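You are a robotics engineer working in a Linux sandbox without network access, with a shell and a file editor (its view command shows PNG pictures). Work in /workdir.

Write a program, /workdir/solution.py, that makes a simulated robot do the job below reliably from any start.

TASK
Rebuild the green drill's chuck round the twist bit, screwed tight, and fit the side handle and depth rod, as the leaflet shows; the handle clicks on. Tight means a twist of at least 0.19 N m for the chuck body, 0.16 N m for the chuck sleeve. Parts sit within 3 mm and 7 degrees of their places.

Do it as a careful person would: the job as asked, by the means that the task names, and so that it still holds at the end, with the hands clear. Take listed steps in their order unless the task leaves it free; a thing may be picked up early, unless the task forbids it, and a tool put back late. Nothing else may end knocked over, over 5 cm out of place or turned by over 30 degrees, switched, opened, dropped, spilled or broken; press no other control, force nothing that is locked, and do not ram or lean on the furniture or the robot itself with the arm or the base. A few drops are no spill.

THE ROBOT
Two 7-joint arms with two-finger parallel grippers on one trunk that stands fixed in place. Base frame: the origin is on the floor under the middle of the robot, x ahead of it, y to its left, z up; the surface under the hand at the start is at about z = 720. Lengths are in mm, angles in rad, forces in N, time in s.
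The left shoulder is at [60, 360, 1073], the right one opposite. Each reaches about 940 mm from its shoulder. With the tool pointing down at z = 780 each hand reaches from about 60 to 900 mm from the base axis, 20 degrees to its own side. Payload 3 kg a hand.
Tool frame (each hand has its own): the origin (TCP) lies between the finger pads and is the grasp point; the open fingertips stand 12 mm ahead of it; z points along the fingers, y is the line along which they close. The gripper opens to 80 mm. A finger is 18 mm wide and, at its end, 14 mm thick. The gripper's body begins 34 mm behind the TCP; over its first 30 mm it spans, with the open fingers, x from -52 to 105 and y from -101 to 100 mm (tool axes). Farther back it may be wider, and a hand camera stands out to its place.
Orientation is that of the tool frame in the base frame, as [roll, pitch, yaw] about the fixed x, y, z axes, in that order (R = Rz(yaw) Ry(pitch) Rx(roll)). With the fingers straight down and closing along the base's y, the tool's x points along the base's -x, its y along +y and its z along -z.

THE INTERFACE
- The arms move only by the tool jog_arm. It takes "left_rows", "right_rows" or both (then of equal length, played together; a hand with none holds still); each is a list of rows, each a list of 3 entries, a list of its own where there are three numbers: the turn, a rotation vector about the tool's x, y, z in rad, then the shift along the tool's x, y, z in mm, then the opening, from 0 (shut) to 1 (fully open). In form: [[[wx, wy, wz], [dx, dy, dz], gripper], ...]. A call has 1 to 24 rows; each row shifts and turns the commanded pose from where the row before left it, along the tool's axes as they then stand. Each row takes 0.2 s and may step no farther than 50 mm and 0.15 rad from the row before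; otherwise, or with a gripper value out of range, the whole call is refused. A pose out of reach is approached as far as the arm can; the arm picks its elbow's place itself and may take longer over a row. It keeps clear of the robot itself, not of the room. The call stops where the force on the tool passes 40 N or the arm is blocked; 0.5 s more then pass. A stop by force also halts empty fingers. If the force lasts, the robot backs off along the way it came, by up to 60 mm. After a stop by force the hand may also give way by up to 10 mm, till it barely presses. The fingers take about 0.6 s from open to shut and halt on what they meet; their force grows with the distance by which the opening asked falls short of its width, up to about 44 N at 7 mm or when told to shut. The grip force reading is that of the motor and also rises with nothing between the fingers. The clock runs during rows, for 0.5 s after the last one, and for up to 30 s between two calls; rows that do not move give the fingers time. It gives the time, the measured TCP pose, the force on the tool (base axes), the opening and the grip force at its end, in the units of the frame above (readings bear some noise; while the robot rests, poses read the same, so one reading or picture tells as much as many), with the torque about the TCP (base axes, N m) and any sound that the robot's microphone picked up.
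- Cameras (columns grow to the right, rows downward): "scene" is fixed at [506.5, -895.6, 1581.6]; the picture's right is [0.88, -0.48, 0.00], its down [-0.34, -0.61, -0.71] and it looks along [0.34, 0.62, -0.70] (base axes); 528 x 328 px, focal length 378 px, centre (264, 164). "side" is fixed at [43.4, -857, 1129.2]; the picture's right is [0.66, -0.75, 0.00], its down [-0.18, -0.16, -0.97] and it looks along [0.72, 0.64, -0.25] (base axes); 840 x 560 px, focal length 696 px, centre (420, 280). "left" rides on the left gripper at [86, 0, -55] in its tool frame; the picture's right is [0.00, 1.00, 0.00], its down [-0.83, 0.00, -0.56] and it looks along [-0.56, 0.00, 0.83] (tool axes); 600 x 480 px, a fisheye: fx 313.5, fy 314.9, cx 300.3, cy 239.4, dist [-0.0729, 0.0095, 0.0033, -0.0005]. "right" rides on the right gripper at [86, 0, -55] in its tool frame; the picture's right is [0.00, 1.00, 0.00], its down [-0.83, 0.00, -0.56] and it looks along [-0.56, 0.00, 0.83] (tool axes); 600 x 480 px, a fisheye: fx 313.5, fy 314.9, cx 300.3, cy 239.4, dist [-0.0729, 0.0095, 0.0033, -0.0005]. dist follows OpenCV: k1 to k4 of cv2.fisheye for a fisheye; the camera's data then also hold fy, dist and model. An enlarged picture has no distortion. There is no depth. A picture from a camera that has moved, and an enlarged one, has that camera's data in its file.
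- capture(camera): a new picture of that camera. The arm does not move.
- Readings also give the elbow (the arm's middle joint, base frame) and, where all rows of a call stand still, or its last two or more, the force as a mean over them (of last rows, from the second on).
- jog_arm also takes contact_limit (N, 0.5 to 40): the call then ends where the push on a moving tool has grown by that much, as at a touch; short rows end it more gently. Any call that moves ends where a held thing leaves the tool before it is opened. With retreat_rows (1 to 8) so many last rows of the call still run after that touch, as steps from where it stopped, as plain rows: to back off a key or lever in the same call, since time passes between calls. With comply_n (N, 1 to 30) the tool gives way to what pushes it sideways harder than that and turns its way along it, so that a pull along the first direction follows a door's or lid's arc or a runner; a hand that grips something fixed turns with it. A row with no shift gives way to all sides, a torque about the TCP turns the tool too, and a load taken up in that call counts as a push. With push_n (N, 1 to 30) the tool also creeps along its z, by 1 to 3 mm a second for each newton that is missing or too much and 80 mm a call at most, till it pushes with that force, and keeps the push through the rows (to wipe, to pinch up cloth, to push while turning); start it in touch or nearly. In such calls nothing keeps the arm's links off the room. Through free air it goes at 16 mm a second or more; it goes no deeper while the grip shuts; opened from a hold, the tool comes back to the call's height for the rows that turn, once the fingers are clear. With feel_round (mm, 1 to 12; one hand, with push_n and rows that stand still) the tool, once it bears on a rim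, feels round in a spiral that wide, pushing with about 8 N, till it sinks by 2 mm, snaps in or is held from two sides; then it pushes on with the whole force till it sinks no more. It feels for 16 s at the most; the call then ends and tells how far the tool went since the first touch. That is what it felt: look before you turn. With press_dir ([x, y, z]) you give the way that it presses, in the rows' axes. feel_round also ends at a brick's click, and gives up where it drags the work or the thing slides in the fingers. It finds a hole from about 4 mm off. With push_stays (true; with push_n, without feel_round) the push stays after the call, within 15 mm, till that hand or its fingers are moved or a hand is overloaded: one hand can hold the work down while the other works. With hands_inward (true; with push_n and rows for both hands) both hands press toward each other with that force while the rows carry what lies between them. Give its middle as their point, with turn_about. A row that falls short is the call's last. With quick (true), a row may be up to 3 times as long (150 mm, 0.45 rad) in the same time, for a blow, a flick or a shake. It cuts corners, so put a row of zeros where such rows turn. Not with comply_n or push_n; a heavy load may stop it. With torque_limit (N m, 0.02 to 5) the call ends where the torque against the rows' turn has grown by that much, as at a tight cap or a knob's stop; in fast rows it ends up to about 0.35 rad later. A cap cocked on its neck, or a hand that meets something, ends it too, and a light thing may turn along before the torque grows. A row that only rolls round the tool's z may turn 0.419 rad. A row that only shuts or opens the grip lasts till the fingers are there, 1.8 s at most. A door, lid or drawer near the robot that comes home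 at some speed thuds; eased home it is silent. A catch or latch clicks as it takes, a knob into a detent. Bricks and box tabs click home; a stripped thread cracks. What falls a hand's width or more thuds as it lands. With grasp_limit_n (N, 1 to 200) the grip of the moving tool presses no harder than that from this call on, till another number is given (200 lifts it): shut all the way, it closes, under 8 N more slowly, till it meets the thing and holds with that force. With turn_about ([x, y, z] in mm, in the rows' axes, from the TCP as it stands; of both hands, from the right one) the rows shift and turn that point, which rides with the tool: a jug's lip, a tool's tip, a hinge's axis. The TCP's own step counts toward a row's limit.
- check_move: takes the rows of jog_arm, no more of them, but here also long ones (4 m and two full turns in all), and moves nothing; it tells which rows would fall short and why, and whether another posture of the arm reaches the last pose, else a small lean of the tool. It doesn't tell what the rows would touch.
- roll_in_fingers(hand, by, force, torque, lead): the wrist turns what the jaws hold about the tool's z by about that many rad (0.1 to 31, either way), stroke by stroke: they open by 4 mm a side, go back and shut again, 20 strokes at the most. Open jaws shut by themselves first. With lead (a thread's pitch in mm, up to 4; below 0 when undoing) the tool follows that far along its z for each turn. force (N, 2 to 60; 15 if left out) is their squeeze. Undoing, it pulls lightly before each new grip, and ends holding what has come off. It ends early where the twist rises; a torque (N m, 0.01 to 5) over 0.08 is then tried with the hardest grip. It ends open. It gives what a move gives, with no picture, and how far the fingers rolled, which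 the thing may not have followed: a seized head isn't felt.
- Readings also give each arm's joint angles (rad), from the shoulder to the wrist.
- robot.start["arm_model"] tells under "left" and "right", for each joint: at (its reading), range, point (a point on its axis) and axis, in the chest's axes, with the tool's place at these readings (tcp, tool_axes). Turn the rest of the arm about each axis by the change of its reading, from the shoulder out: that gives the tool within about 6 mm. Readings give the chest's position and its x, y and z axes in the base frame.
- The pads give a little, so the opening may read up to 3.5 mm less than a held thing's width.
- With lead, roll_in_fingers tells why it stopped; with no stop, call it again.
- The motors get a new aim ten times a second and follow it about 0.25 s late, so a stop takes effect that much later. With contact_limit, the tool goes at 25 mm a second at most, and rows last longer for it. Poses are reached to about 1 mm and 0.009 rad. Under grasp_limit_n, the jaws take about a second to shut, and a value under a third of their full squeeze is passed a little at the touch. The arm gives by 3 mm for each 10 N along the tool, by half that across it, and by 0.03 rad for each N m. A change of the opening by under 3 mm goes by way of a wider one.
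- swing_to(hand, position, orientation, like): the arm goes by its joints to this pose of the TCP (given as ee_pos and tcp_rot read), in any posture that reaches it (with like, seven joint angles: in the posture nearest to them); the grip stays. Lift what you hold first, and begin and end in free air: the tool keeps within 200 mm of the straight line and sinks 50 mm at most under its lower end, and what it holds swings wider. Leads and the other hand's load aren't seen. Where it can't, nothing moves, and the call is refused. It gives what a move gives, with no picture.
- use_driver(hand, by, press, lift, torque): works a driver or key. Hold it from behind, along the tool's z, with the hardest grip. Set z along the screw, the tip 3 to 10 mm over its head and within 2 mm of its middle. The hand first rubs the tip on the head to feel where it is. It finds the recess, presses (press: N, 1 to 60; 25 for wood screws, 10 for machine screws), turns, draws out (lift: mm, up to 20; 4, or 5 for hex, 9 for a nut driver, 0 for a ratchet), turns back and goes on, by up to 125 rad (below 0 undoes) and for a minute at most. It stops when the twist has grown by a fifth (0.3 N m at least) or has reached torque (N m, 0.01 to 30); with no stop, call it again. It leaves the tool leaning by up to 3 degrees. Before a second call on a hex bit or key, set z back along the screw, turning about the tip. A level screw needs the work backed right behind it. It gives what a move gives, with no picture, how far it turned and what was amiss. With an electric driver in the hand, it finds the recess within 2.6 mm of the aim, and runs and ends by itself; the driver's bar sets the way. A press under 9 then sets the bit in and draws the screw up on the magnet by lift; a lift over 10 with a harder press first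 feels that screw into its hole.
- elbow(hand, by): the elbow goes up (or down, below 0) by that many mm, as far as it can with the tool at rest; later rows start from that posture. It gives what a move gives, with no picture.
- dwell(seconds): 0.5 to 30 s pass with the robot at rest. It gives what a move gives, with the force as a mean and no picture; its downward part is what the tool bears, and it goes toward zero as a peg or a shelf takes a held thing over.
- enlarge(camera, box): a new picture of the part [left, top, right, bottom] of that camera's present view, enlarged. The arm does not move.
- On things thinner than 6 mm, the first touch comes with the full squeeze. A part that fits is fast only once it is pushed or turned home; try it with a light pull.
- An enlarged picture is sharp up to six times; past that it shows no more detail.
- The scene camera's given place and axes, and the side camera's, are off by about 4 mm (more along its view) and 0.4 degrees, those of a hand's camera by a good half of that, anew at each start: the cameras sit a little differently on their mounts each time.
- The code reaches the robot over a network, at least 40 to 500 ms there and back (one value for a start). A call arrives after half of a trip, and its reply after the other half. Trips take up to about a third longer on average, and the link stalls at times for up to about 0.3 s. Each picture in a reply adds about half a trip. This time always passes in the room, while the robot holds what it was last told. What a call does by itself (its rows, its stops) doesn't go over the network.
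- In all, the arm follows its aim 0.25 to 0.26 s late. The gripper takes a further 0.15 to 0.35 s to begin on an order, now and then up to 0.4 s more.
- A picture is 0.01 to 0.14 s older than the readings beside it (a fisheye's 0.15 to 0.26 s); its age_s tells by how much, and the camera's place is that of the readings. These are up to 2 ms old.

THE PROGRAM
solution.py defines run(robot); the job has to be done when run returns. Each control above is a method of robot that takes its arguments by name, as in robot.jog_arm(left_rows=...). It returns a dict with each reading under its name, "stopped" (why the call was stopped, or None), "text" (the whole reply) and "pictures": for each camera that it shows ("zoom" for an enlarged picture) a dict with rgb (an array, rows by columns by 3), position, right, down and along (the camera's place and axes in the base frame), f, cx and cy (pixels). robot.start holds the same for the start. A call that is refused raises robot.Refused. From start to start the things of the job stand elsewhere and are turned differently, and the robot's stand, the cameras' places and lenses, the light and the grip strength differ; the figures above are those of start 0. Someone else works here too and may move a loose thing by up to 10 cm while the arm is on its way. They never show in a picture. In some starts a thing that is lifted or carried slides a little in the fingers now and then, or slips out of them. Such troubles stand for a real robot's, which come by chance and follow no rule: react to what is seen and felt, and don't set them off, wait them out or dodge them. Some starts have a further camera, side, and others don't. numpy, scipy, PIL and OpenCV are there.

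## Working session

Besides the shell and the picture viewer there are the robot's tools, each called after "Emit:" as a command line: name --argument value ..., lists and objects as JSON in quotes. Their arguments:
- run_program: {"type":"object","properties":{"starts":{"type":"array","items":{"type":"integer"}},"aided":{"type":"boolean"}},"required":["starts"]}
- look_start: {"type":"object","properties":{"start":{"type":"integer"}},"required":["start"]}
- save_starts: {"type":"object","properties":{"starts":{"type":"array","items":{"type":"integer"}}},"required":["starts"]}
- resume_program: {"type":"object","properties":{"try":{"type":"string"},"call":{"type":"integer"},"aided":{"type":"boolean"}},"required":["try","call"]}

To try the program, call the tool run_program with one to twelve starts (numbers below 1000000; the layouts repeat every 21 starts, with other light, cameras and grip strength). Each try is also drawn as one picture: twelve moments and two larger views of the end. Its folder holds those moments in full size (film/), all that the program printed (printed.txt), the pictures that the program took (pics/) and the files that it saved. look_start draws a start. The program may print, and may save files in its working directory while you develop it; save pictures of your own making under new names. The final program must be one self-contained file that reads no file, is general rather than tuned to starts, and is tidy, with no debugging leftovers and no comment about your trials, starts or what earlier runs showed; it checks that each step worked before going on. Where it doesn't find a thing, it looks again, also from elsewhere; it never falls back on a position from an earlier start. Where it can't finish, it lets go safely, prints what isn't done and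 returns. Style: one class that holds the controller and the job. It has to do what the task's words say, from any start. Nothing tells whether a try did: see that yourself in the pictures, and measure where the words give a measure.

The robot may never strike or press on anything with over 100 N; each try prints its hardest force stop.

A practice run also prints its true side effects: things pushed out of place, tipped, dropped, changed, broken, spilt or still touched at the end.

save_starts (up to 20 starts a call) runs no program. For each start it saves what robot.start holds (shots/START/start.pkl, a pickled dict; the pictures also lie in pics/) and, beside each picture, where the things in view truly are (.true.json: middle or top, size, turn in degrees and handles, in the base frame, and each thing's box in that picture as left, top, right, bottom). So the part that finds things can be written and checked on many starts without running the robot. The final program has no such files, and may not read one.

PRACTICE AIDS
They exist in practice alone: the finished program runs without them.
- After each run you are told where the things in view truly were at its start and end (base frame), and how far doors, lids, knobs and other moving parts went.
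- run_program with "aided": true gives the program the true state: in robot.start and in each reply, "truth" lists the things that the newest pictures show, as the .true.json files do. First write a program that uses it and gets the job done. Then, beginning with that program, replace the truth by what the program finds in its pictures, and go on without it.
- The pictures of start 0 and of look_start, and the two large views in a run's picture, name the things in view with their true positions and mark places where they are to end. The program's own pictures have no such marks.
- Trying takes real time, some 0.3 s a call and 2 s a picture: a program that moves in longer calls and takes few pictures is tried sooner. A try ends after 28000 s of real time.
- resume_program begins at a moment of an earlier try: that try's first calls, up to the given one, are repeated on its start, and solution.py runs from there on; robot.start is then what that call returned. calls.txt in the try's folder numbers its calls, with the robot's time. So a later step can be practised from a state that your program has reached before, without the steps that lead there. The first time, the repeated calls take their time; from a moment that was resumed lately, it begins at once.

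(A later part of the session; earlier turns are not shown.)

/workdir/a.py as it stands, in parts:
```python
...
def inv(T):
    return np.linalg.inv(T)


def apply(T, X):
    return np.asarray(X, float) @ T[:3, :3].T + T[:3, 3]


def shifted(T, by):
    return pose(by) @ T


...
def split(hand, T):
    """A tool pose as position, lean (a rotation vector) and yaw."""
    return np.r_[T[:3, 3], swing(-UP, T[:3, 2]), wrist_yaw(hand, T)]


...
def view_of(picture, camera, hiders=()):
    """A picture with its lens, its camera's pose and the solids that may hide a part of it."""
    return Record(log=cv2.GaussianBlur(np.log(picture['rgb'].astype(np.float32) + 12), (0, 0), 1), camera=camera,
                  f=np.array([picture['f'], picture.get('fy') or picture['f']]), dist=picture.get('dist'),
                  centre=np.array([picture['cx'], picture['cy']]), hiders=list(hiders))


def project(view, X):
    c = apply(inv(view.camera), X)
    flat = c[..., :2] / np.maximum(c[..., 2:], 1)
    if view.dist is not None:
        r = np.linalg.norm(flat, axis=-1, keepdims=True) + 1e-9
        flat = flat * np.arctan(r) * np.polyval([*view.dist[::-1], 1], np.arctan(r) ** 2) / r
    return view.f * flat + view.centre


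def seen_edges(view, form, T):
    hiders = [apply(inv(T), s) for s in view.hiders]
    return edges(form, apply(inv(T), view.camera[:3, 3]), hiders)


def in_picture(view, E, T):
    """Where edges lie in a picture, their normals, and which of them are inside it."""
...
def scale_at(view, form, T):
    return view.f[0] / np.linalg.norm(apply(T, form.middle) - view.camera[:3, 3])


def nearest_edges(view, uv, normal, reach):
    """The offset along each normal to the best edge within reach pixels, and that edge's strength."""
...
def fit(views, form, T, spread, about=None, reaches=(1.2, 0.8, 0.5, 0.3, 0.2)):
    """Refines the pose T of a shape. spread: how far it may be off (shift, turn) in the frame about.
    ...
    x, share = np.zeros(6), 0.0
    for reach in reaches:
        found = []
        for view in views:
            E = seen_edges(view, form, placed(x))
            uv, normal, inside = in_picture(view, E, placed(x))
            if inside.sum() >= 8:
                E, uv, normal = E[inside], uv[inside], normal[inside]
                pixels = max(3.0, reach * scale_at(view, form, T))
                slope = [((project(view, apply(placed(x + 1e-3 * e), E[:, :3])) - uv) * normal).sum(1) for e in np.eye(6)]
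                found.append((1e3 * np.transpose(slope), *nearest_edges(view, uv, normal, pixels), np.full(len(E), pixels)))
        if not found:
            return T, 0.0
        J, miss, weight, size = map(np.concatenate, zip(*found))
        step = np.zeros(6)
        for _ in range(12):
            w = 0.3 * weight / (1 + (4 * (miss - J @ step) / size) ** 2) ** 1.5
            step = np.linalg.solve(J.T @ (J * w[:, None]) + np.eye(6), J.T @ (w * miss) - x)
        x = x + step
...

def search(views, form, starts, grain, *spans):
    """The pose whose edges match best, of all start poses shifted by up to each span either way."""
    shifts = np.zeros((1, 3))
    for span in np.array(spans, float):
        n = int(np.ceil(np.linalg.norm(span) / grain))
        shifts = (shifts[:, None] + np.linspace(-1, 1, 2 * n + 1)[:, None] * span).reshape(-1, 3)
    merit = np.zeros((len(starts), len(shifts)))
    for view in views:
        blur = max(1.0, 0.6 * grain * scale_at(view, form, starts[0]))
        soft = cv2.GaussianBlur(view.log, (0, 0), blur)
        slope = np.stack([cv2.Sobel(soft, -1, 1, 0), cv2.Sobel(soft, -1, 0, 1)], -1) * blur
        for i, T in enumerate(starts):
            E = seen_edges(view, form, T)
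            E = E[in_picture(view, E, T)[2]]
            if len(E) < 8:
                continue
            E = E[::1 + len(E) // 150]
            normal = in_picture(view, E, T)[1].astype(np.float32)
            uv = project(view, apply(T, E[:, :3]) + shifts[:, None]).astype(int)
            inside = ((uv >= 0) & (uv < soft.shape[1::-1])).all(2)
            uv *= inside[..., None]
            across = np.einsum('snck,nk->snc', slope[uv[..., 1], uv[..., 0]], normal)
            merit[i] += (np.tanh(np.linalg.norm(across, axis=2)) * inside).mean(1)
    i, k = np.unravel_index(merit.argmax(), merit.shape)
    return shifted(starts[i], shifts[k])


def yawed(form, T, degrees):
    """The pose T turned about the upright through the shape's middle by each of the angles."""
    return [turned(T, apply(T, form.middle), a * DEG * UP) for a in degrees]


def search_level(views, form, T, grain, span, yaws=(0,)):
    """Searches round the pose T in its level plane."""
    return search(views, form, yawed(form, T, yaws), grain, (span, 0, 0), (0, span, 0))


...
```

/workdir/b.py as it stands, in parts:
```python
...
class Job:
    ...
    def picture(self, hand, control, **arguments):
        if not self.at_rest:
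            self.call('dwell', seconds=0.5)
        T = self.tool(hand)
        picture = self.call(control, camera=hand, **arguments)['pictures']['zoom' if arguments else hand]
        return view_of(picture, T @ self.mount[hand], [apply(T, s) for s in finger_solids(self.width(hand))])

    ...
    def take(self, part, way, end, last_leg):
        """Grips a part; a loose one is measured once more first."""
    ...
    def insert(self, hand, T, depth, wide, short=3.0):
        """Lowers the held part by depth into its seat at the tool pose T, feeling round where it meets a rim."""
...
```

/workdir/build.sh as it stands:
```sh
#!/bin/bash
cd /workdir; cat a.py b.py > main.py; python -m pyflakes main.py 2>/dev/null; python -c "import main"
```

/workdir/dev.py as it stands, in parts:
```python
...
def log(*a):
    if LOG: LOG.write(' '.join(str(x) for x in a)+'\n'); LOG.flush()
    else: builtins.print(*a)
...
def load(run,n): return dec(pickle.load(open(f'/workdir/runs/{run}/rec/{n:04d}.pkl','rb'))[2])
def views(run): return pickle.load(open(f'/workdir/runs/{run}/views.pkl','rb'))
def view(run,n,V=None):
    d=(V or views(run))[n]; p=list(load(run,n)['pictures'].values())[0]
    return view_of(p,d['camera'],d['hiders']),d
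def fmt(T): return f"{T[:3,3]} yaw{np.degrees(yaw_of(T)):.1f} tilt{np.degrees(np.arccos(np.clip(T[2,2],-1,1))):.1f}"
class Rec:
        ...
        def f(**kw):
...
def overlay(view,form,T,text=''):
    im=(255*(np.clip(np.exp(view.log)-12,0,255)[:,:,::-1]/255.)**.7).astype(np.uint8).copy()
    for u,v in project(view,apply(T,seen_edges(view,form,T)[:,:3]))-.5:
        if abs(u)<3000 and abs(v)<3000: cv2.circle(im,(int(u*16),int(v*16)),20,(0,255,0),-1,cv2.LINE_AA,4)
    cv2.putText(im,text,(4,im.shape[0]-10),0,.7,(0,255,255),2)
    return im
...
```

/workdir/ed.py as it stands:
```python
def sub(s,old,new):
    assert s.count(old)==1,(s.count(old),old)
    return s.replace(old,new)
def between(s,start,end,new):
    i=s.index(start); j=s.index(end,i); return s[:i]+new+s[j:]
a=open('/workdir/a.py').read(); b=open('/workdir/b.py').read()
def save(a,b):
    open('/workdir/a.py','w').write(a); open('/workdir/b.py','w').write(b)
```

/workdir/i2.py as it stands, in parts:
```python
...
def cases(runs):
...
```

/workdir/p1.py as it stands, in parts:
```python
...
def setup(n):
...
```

View /workdir/tmp/s.png

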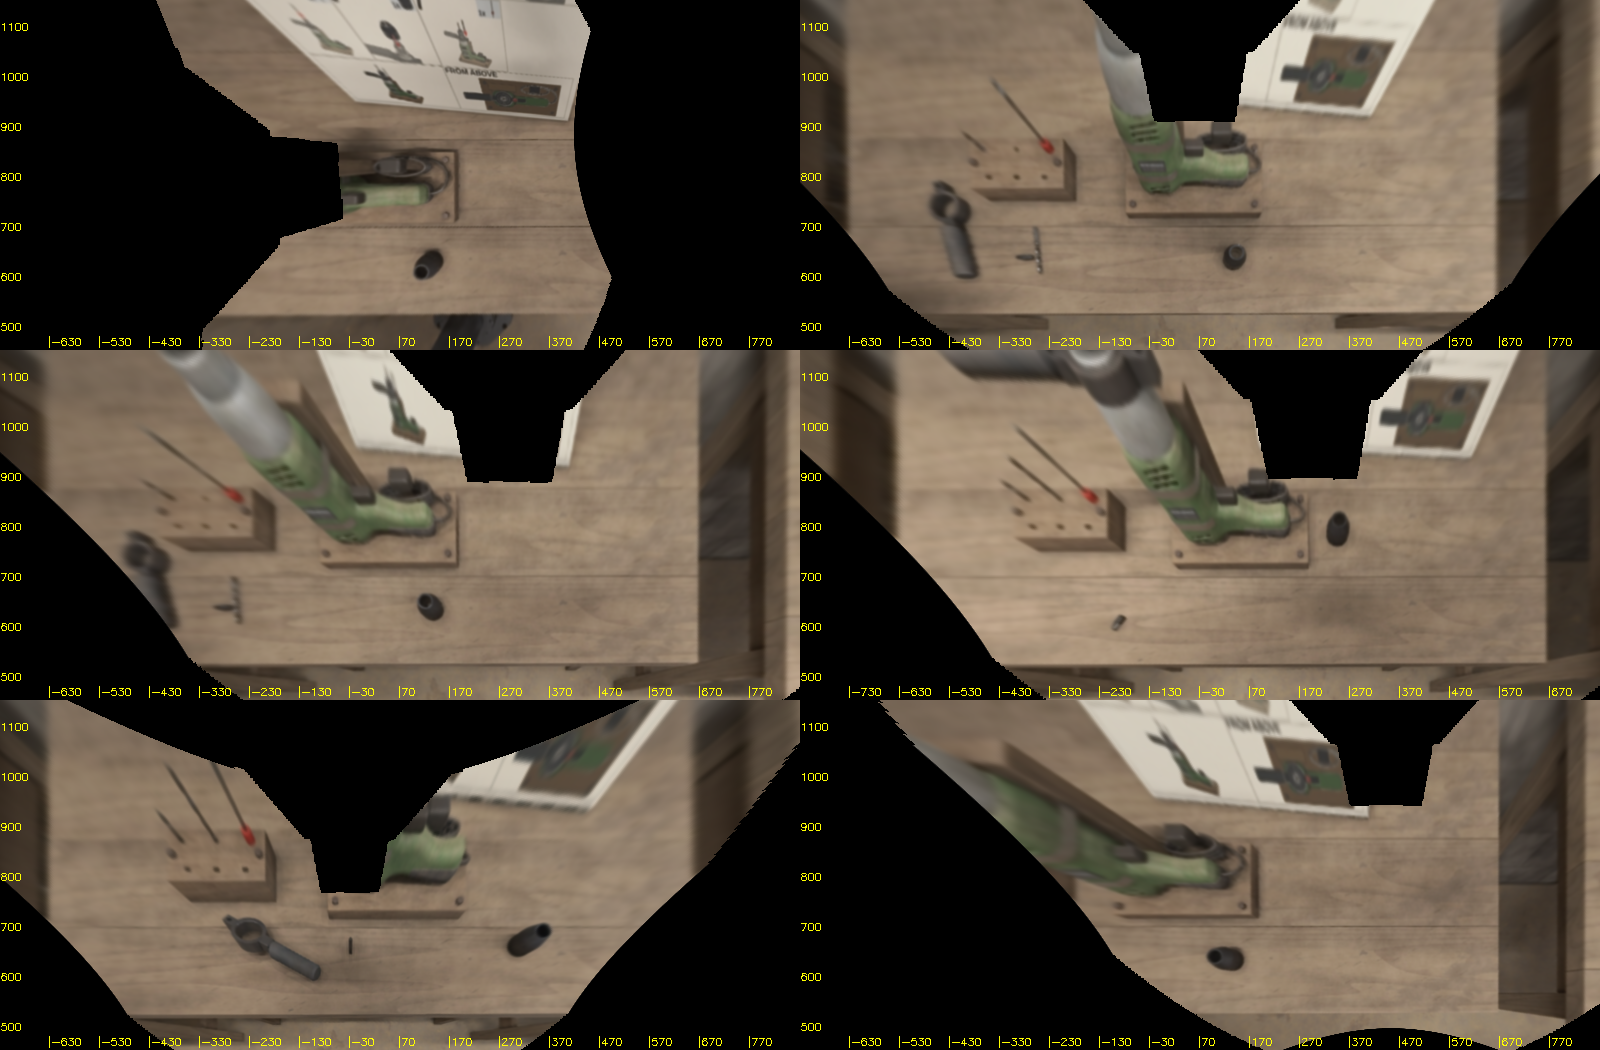

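```bash
cd /workdir && cp a.py old/a_019.py && cp b.py old/b_019.py && cat > i4.py <<'EOF'
from p1 import *
import main
from i2 import cases
# colour numbers at parts and at board faces
for run,k,name,last,loose,truth in cases(['019_start%d'%i for i in (0,1,2,7,13)]):
    if not loose or 'jaw' not in name and 'bit' not in name: continue
    v=view(run,k)[0]; j=setup(int(run.split('start')[1])%21)
    def at(X,r=0):
        uv=project(v,np.array(X,float)).round().astype(int)
        if not(12<uv[0]<588 and 12<uv[1]<400): return None
        big=np.median(v.log[max(0,uv[1]-40):uv[1]+40,max(0,uv[0]-40):uv[0]+40].reshape(-1,3),0)
        c=v.log[uv[1]-1:uv[1]+2,uv[0]-1:uv[0]+2].reshape(-1,3).mean(0)-big
        return np.round([-c.mean(),c[2]-c[0]],2)
    print(run[4:],k,name[6:],loose[0][2],at(loose[0][0]),'face',at(apply(j.drill,(60,-58,-212))),at(apply(j.rack,(0,-45,-17))),at(apply(j.rack,(85,0,-17))),'screw',at(apply(j.drill,(175,-45,-203))))
EOF
python i4.py
```

```text
start0 154 jaw 0 [0.69 0.02] face [ 0.37 -0.05] [ 0.34 -0.06] [ 0.47 -0.07] screw [ 0.37 -0.  ]
start0 175 jaw 0 [ 0.93 -0.02] face [ 0.44 -0.06] [ 0.35 -0.06] [ 0.47 -0.08] screw [0.41 0.02]
start0 190 jaw 0 [ 0.63 -0.03] face [ 0.33 -0.05] [ 0.36 -0.07] [ 0.41 -0.07] screw [0.25 0.04]
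start0 201 jaw 0 [ 0.76 -0.06] face [ 0.33 -0.06] [ 0.38 -0.07] [-0.06 -0.03] screw [ 0.34 -0.02]
start0 218 jaw 0 [ 0.97 -0.07] face [-0.02 -0.05] [ 0.27 -0.  ] [0.31 0.1 ] screw [0.02 0.12]
start0 227 jaw 0 [ 0.82 -0.04] face [ 0.42 -0.05] [ 0.4  -0.06] [ 0.38 -0.05] screw [0.38 0.01]
start0 231 jaw 0 [ 0.79 -0.06] face [ 0.02 -0.02] [0.13 0.01] [0.25 0.07] screw [ 0.26 -0.02]
start0 235 jaw 0 [ 0.52 -0.05] face [ 0.34 -0.06] None [ 0.29 -0.14] screw [0.24 0.05]
start0 296 jaw 83 [0.39 0.19] face [ 0.41 -0.06] [ 0.31 -0.03] [-0.15  0.19] screw [0.25 0.  ]
start0 318 jaw 83 [0.21 0.19] face [ 0.42 -0.07] [-0.13  0.22] [-0.22  0.18] screw [ 0.42 -0.02]
start0 348 jaw 83 [0.38 0.19] face [ 0.4  -0.06] [ 0.35 -0.05] [0.48 0.21] screw [ 0.46 -0.01]
start0 424 jaw 83 [0.56 0.16] face [ 0.43 -0.06] [ 0.39 -0.06] [ 0.33 -0.06] screw [0.28 0.  ]
start0 465 jaw 90 [0.65 0.18] face [ 0.4  -0.05] [ 0.4  -0.07] [ 0.44 -0.06] screw [ 0.38 -0.01]
start1 166 jaw 90 [0.24 0.23] face [ 0.46 -0.07] [ 0.39 -0.09] [-0.01  0.2 ] screw [ 0.44 -0.07]
start1 189 jaw 90 [0.41 0.19] face [ 0.45 -0.1 ] [ 0.1  -0.01] [-0.04 -0.05] screw [ 0.38 -0.06]
start1 235 jaw 90 [0.56 0.21] face [ 0.4  -0.06] [ 0.43 -0.06] [ 0.52 -0.06] screw [ 0.58 -0.06]
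start1 253 jaw 90 [0.74 0.06] face [ 0.37 -0.07] [ 0.4  -0.06] [ 0.53 -0.08] screw [0.36 0.04]
start1 270 jaw 90 [0.27 0.23] face [ 0.58 -0.13] [ 0.43 -0.04] [-0.05 -0.02] screw [ 0.39 -0.06]
start1 289 jaw 90 [-0.2   0.27] face [-0.03 -0.04] [0.67 0.13] [0.43 0.19] screw [0.21 0.07]
start1 305 jaw 90 [0.53 0.17] face [ 0.44 -0.11] [ 0.47 -0.06] [ 0.51 -0.06] screw [0.36 0.06]
start1 309 jaw 90 [-0.01  0.22] face [ 0.01 -0.02] [ 0.22 -0.  ] [0.13 0.09] screw [ 0.38 -0.06]
start1 325 jaw 90 None face [ 0.29 -0.04] None None screw [0.43 0.  ]
start1 335 jaw 90 [0.29 0.21] face [ 0.4 -0.1] [ 0.43 -0.05] [-0.05 -0.03] screw [ 0.38 -0.06]
start1 360 bit 90 [0.27 0.14] face [ 0.43 -0.08] [ 0.3  -0.12] [-0.05 -0.05] screw [ 0.46 -0.07]
start1 377 bit 90 [0.28 0.07] face [ 0.43 -0.07] [ 0.38 -0.06] [ 0.52 -0.06] screw [0.38 0.03]
start1 387 bit 90 [0.34 0.12] face [ 0.46 -0.09] [ 0.43 -0.05] [-0.04 -0.02] screw [ 0.44 -0.05]
start1 398 bit 90 [-0.2   0.28] face [-0.03 -0.04] [0.68 0.13] [0.46 0.18] screw [0.27 0.05]
start1 414 bit 90 [0.45 0.05] face [ 0.5  -0.11] [ 0.48 -0.06] [ 0.51 -0.06] screw [0.39 0.04]
start1 418 bit 90 [-0.01  0.22] face [-0.02 -0.02] [0.2 0. ] [0.09 0.08] screw [ 0.37 -0.05]
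start1 428 bit 90 None face [ 0.38 -0.05] None None screw [ 0.52 -0.06]
start1 432 bit 90 [0.39 0.12] face [ 0.43 -0.1 ] [ 0.44 -0.06] [-0.04 -0.03] screw [ 0.38 -0.06]
start2 136 jaw 0 [0.88 0.  ] face [ 0.53 -0.07] [ 0.51 -0.07] [0.65 0.22] screw [ 0.43 -0.03]
start2 266 jaw 0 [-0.03  0.  ] face [ 0.53 -0.08] [ 0.5  -0.08] [0.01 0.01] screw [ 0.41 -0.03]
start2 283 jaw 0 [-0.04  0.01] face [ 0.5  -0.09] [ 0.5 -0.1] [ 0.82 -0.14] screw [0.28 0.06]
start2 310 jaw 90 [0.46 0.21] face [ 0.53 -0.09] [ 0.5  -0.07] [0.65 0.21] screw [ 0.41 -0.03]
start2 329 bit 90 [0.12 0.12] face [ 0.48 -0.12] [ 0.5 -0.1] [ 0.83 -0.14] screw [ 0.48 -0.02]
start2 359 bit 90 [0.37 0.13] face [ 0.51 -0.1 ] [0.99 0.01] [-0.07 -0.04] screw [ 0.32 -0.03]
start7 284 jaw 0 [0.89 0.02] face [ 0.46 -0.04] [ 0.37 -0.04] [ 0.57 -0.05] screw [0.54 0.03]
start7 304 jaw 0 [ 0.85 -0.05] face [ 0.43 -0.03] [ 0.41 -0.04] [ 0.51 -0.04] screw [0.4  0.07]
start7 328 jaw 83 [0.47 0.24] face [ 0.51 -0.11] [ 0.35 -0.04] [ 0.61 -0.07] screw [0.42 0.07]
start13 85 jaw 0 [ 0.99 -0.08] face [ 0.51 -0.05] [ 0.45 -0.03] [0.7  0.23] screw [ 0.34 -0.06]
start13 159 jaw 90 [0.6  0.17] face [ 0.45 -0.05] [ 0.46 -0.05] [0.52 0.24] screw [ 0.51 -0.07]
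start13 195 jaw 90 [0.62 0.17] face [ 0.47 -0.07] [ 0.47 -0.04] [0.78 0.17] screw [ 0.41 -0.03]
```

```bash
cd /workdir && cat > tmp/e.py <<'EOF'
import sys; sys.path.insert(0,'/workdir')
from ed import *
a=sub(a,"centre=np.array([picture['cx'], picture['cy']]), hiders=list(hiders))","centre=np.array([picture['cx'], picture['cy']]), hiders=list(hiders), maps={})")
a=between(a,"def search(views, form","def yawed(",'''def edge_maps(view, blur):
    """How clear an edge each pixel of a blurred picture shows, for each of 12 directions; the rim reads 0."""
    if blur not in view.maps:
        soft = cv2.GaussianBlur(view.log, (0, 0), blur) * blur
        x, y = cv2.Sobel(soft, -1, 1, 0), cv2.Sobel(soft, -1, 0, 1)
        products = np.stack([np.einsum('uvc,uvc->uv', *pair) for pair in ((x, x), (x, y), (y, y))])
        products[:, [0, -1]] = products[:, :, [0, -1]] = 0
        c, s = np.cos(np.arange(12) * np.pi / 12), np.sin(np.arange(12) * np.pi / 12)
        view.maps[blur] = np.tanh(abs(np.tensordot(np.float32(np.c_[c * c, 2 * c * s, s * s]), products, 1)) ** 0.5)
    return view.maps[blur]


def matches(views, form, starts, grain, *spans):
    """Each start pose, shifted by up to each span either way to where its edges match best; the best first."""
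    shifts = np.zeros((1, 3))
    for span in np.array(spans, float):
        n = int(np.ceil(np.linalg.norm(span) / grain))
        shifts = (shifts[:, None] + np.linspace(-1, 1, 2 * n + 1)[:, None] * span).reshape(-1, 3)
    merit = np.zeros((len(starts), len(shifts)))
    for view in views:
        maps = edge_maps(view, max(1, round(0.6 * grain * scale_at(view, form, starts[0]))))
        moves = np.float32(shifts @ view.camera[:3, :3]).T[..., None]
        for i, T in enumerate(starts):
            E = seen_edges(view, form, T)
            E = E[in_picture(view, E, T)[2]]
            if len(E) < 8:
                continue
            E = E[::1 + len(E) // 150]
            direction = np.round(np.arctan2(*in_picture(view, E, T)[1].T[::-1]) * 12 / np.pi).astype(int) % 12
            u, v = pixels(view, *(np.float32(apply(inv(view.camera) @ T, E[:, :3])).T[:, None] + moves))
            merit[i] += maps.take(np.ravel_multi_index((direction, v.astype(int), u.astype(int)), maps.shape, 'clip')).mean(1)
    return [shifted(starts[i], shifts[merit[i].argmax()]) for i in np.argsort(-merit.max(1))]


def search(*arguments):
    return matches(*arguments)[0]


''')
a=between(a,"def project(view, X):","def seen_edges",'''def pixels(view, x, y, z):
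    """The column and the row of points that are given in the camera's frame."""
    scale = 1 / np.maximum(z, 1)
    if view.dist is not None:
        r = np.hypot(x, y) * scale + 1e-9
        scale = scale * np.arctan(r) * np.polyval([*view.dist[::-1], 1], np.arctan(r) ** 2) / r
    return x * scale * view.f[0] + view.centre[0], y * scale * view.f[1] + view.centre[1]


def project(view, X):
    return np.stack(pixels(view, *np.moveaxis(apply(inv(view.camera), X), -1, 0)), -1)


''')
a=sub(a,"f=np.array([picture['f'], picture.get('fy') or picture['f']]), dist=picture.get('dist'),\n                  centre=np.array([picture['cx'], picture['cy']]),","f=(picture['f'], picture.get('fy') or picture['f']), dist=picture.get('dist'),\n                  centre=(picture['cx'], picture['cy']),")
a=sub(a,"""                pixels = max(3.0, reach * scale_at(view, form, T))""","""                far = max(3.0, reach * scale_at(view, form, T))""")
a=sub(a,"""*nearest_edges(view, uv, normal, pixels), np.full(len(E), pixels)))""","""*nearest_edges(view, uv, normal, far), np.full(len(E), far)))""")
save(a,b)
EOF
python tmp/e.py && ./build.sh && grep -n "view.f\|view.centre\|lens.f\|lens.centre" a.py b.py | cut -c1-140
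cat > i5.py <<'EOF'
# near-view identification test
from p1 import *
import main
C=pickle.load(open('tmp/cases19.pkl','rb'))
PN={'JAW':'chuck jaw','BIT':'twist bit','HANDLE':'side handle','BODY':'chuck body','SLEEVE':'chuck sleeve','ROD':'depth rod'}
def get(i):
    c=C[i]; V=views(c['run']); vs=[view(c['run'],n,V)[0] for n in c['ns']]
    j=setup(int(c['run'].split('start')[1])%21); part=[p for p in j.parts if p.name==PN[c['form']]][0]
    return c,vs,j,part
if __name__=='__main__':
    c,vs,j,part=get(3); form=part.form
    for k,rest in enumerate(part.rests):
        t0=time.process_time()
        R=matches(vs,form,yawed(form,shifted(rest,(652,-116,0)),range(0,360,8)),1.28,(14,0,0),(0,14,0)); t1=time.process_time()
        for P in R[:3]:
            P2=search_level(vs,form,P,.5,2.5,np.arange(-4,5)); P3,sh=fit(vs,form,P2,(2,2,.3,.01,.01,.05))
            print(k,fmt(P),'|',fmt(P3),f'{sh:.2f}')
            if P is R[0]: cv2.imwrite(f'tmp/o{k}.png',np.hstack([overlay(v,form,P3) for v in vs]))
        print(t1-t0,time.process_time()-t1)
EOF
python i5.py
```

```text
a.py:286:    return x * scale * view.f[0] + view.centre[0], y * scale * view.f[1] + view.centre[1]
a.py:308:    return view.f[0] / np.linalg.norm(apply(T, form.middle) - view.camera[:3, 3])
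a.py:418:    cv2.circle(free, tuple(int(c) for c in view.centre), int(0.98 * view.f[0]), 1, -1)
b.py:197:            half = np.ptp(uv, axis=0).max() / 2 + margin * lens.f[0] / np.linalg.norm(X.mean(0) - lens.camera[:3, 3])
b.py:208:            views = [view for E in fingers for view in self.zoom(hand, apply(T, E[:, :3]))]
0 [ 652.31 -113.78  720.  ] yaw72.0 tilt0.0 | [ 652.75 -113.45  719.76] yaw73.4 tilt0.7 0.60
0 [ 652.17 -113.74  720.  ] yaw80.0 tilt0.0 | [ 652.75 -113.42  719.76] yaw74.2 tilt0.8 0.61
0 [ 652.44 -113.83  720.  ] yaw64.0 tilt0.0 | [ 652.83 -113.54  719.72] yaw71.0 tilt0.4 0.54
1.359870662 1.0006776590000004
1 [ 650.25 -109.81  723.  ] yaw34.0 tilt90.0 | [ 651.47 -110.17  722.85] yaw31.8 tilt90.0 0.26
1 [ 664.22 -136.72  723.  ] yaw-150.0 tilt90.0 | [ 665.71 -136.65  722.86] yaw-147.7 tilt89.7 0.26
1 [ 652.25 -108.82  723.  ] yaw26.0 tilt90.0 | [ 651.48 -110.17  722.85] yaw31.8 tilt90.0 0.26
1.201543503 0.680282418
2 [ 665.28 -138.1   723.  ] yaw22.0 tilt90.0 | [ 663.76 -137.61  722.86] yaw17.2 tilt90.0 0.30
2 [ 652.47 -108.73  723.  ] yaw-162.0 tilt90.0 | [ 651.5  -109.71  722.93] yaw-157.8 tilt90.0 0.24
2 [ 661.93 -137.65  723.  ] yaw14.0 tilt90.0 | [ 663.73 -137.62  722.89] yaw17.1 tilt90.0 0.30
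1.0526617939999996 0.7410626440000003
3 [ 665.09 -136.22  724.  ] yaw120.0 tilt90.0 | [ 662.95 -136.27  723.88] yaw129.6 tilt89.8 0.30
3 [ 661.81 -137.2   724.  ] yaw112.0 tilt90.0 | [ 662.95 -136.28  723.87] yaw125.8 tilt89.8 0.30
3 [ 677.83 -118.05  724.  ] yaw168.0 tilt90.0 | [ 679.06 -117.93  723.99] yaw-129.2 tilt90.0 0.16
0.8932087420000006 0.7077893890000002
4 [ 650.08 -107.99  723.81] yaw116.0 tilt82.3 | [ 651.54 -109.22  723.84] yaw112.4 tilt82.3 0.17
4 [ 665.09 -136.21  723.81] yaw-60.0 tilt82.3 | [ 663.92 -138.08  723.75] yaw-61.1 tilt82.3 0.28
4 [ 653.42 -108.43  723.81] yaw108.0 tilt82.3 | [ 651.89 -109.29  723.78] yaw112.1 tilt82.3 0.21
0.9256826730000007 0.6546155569999996
```

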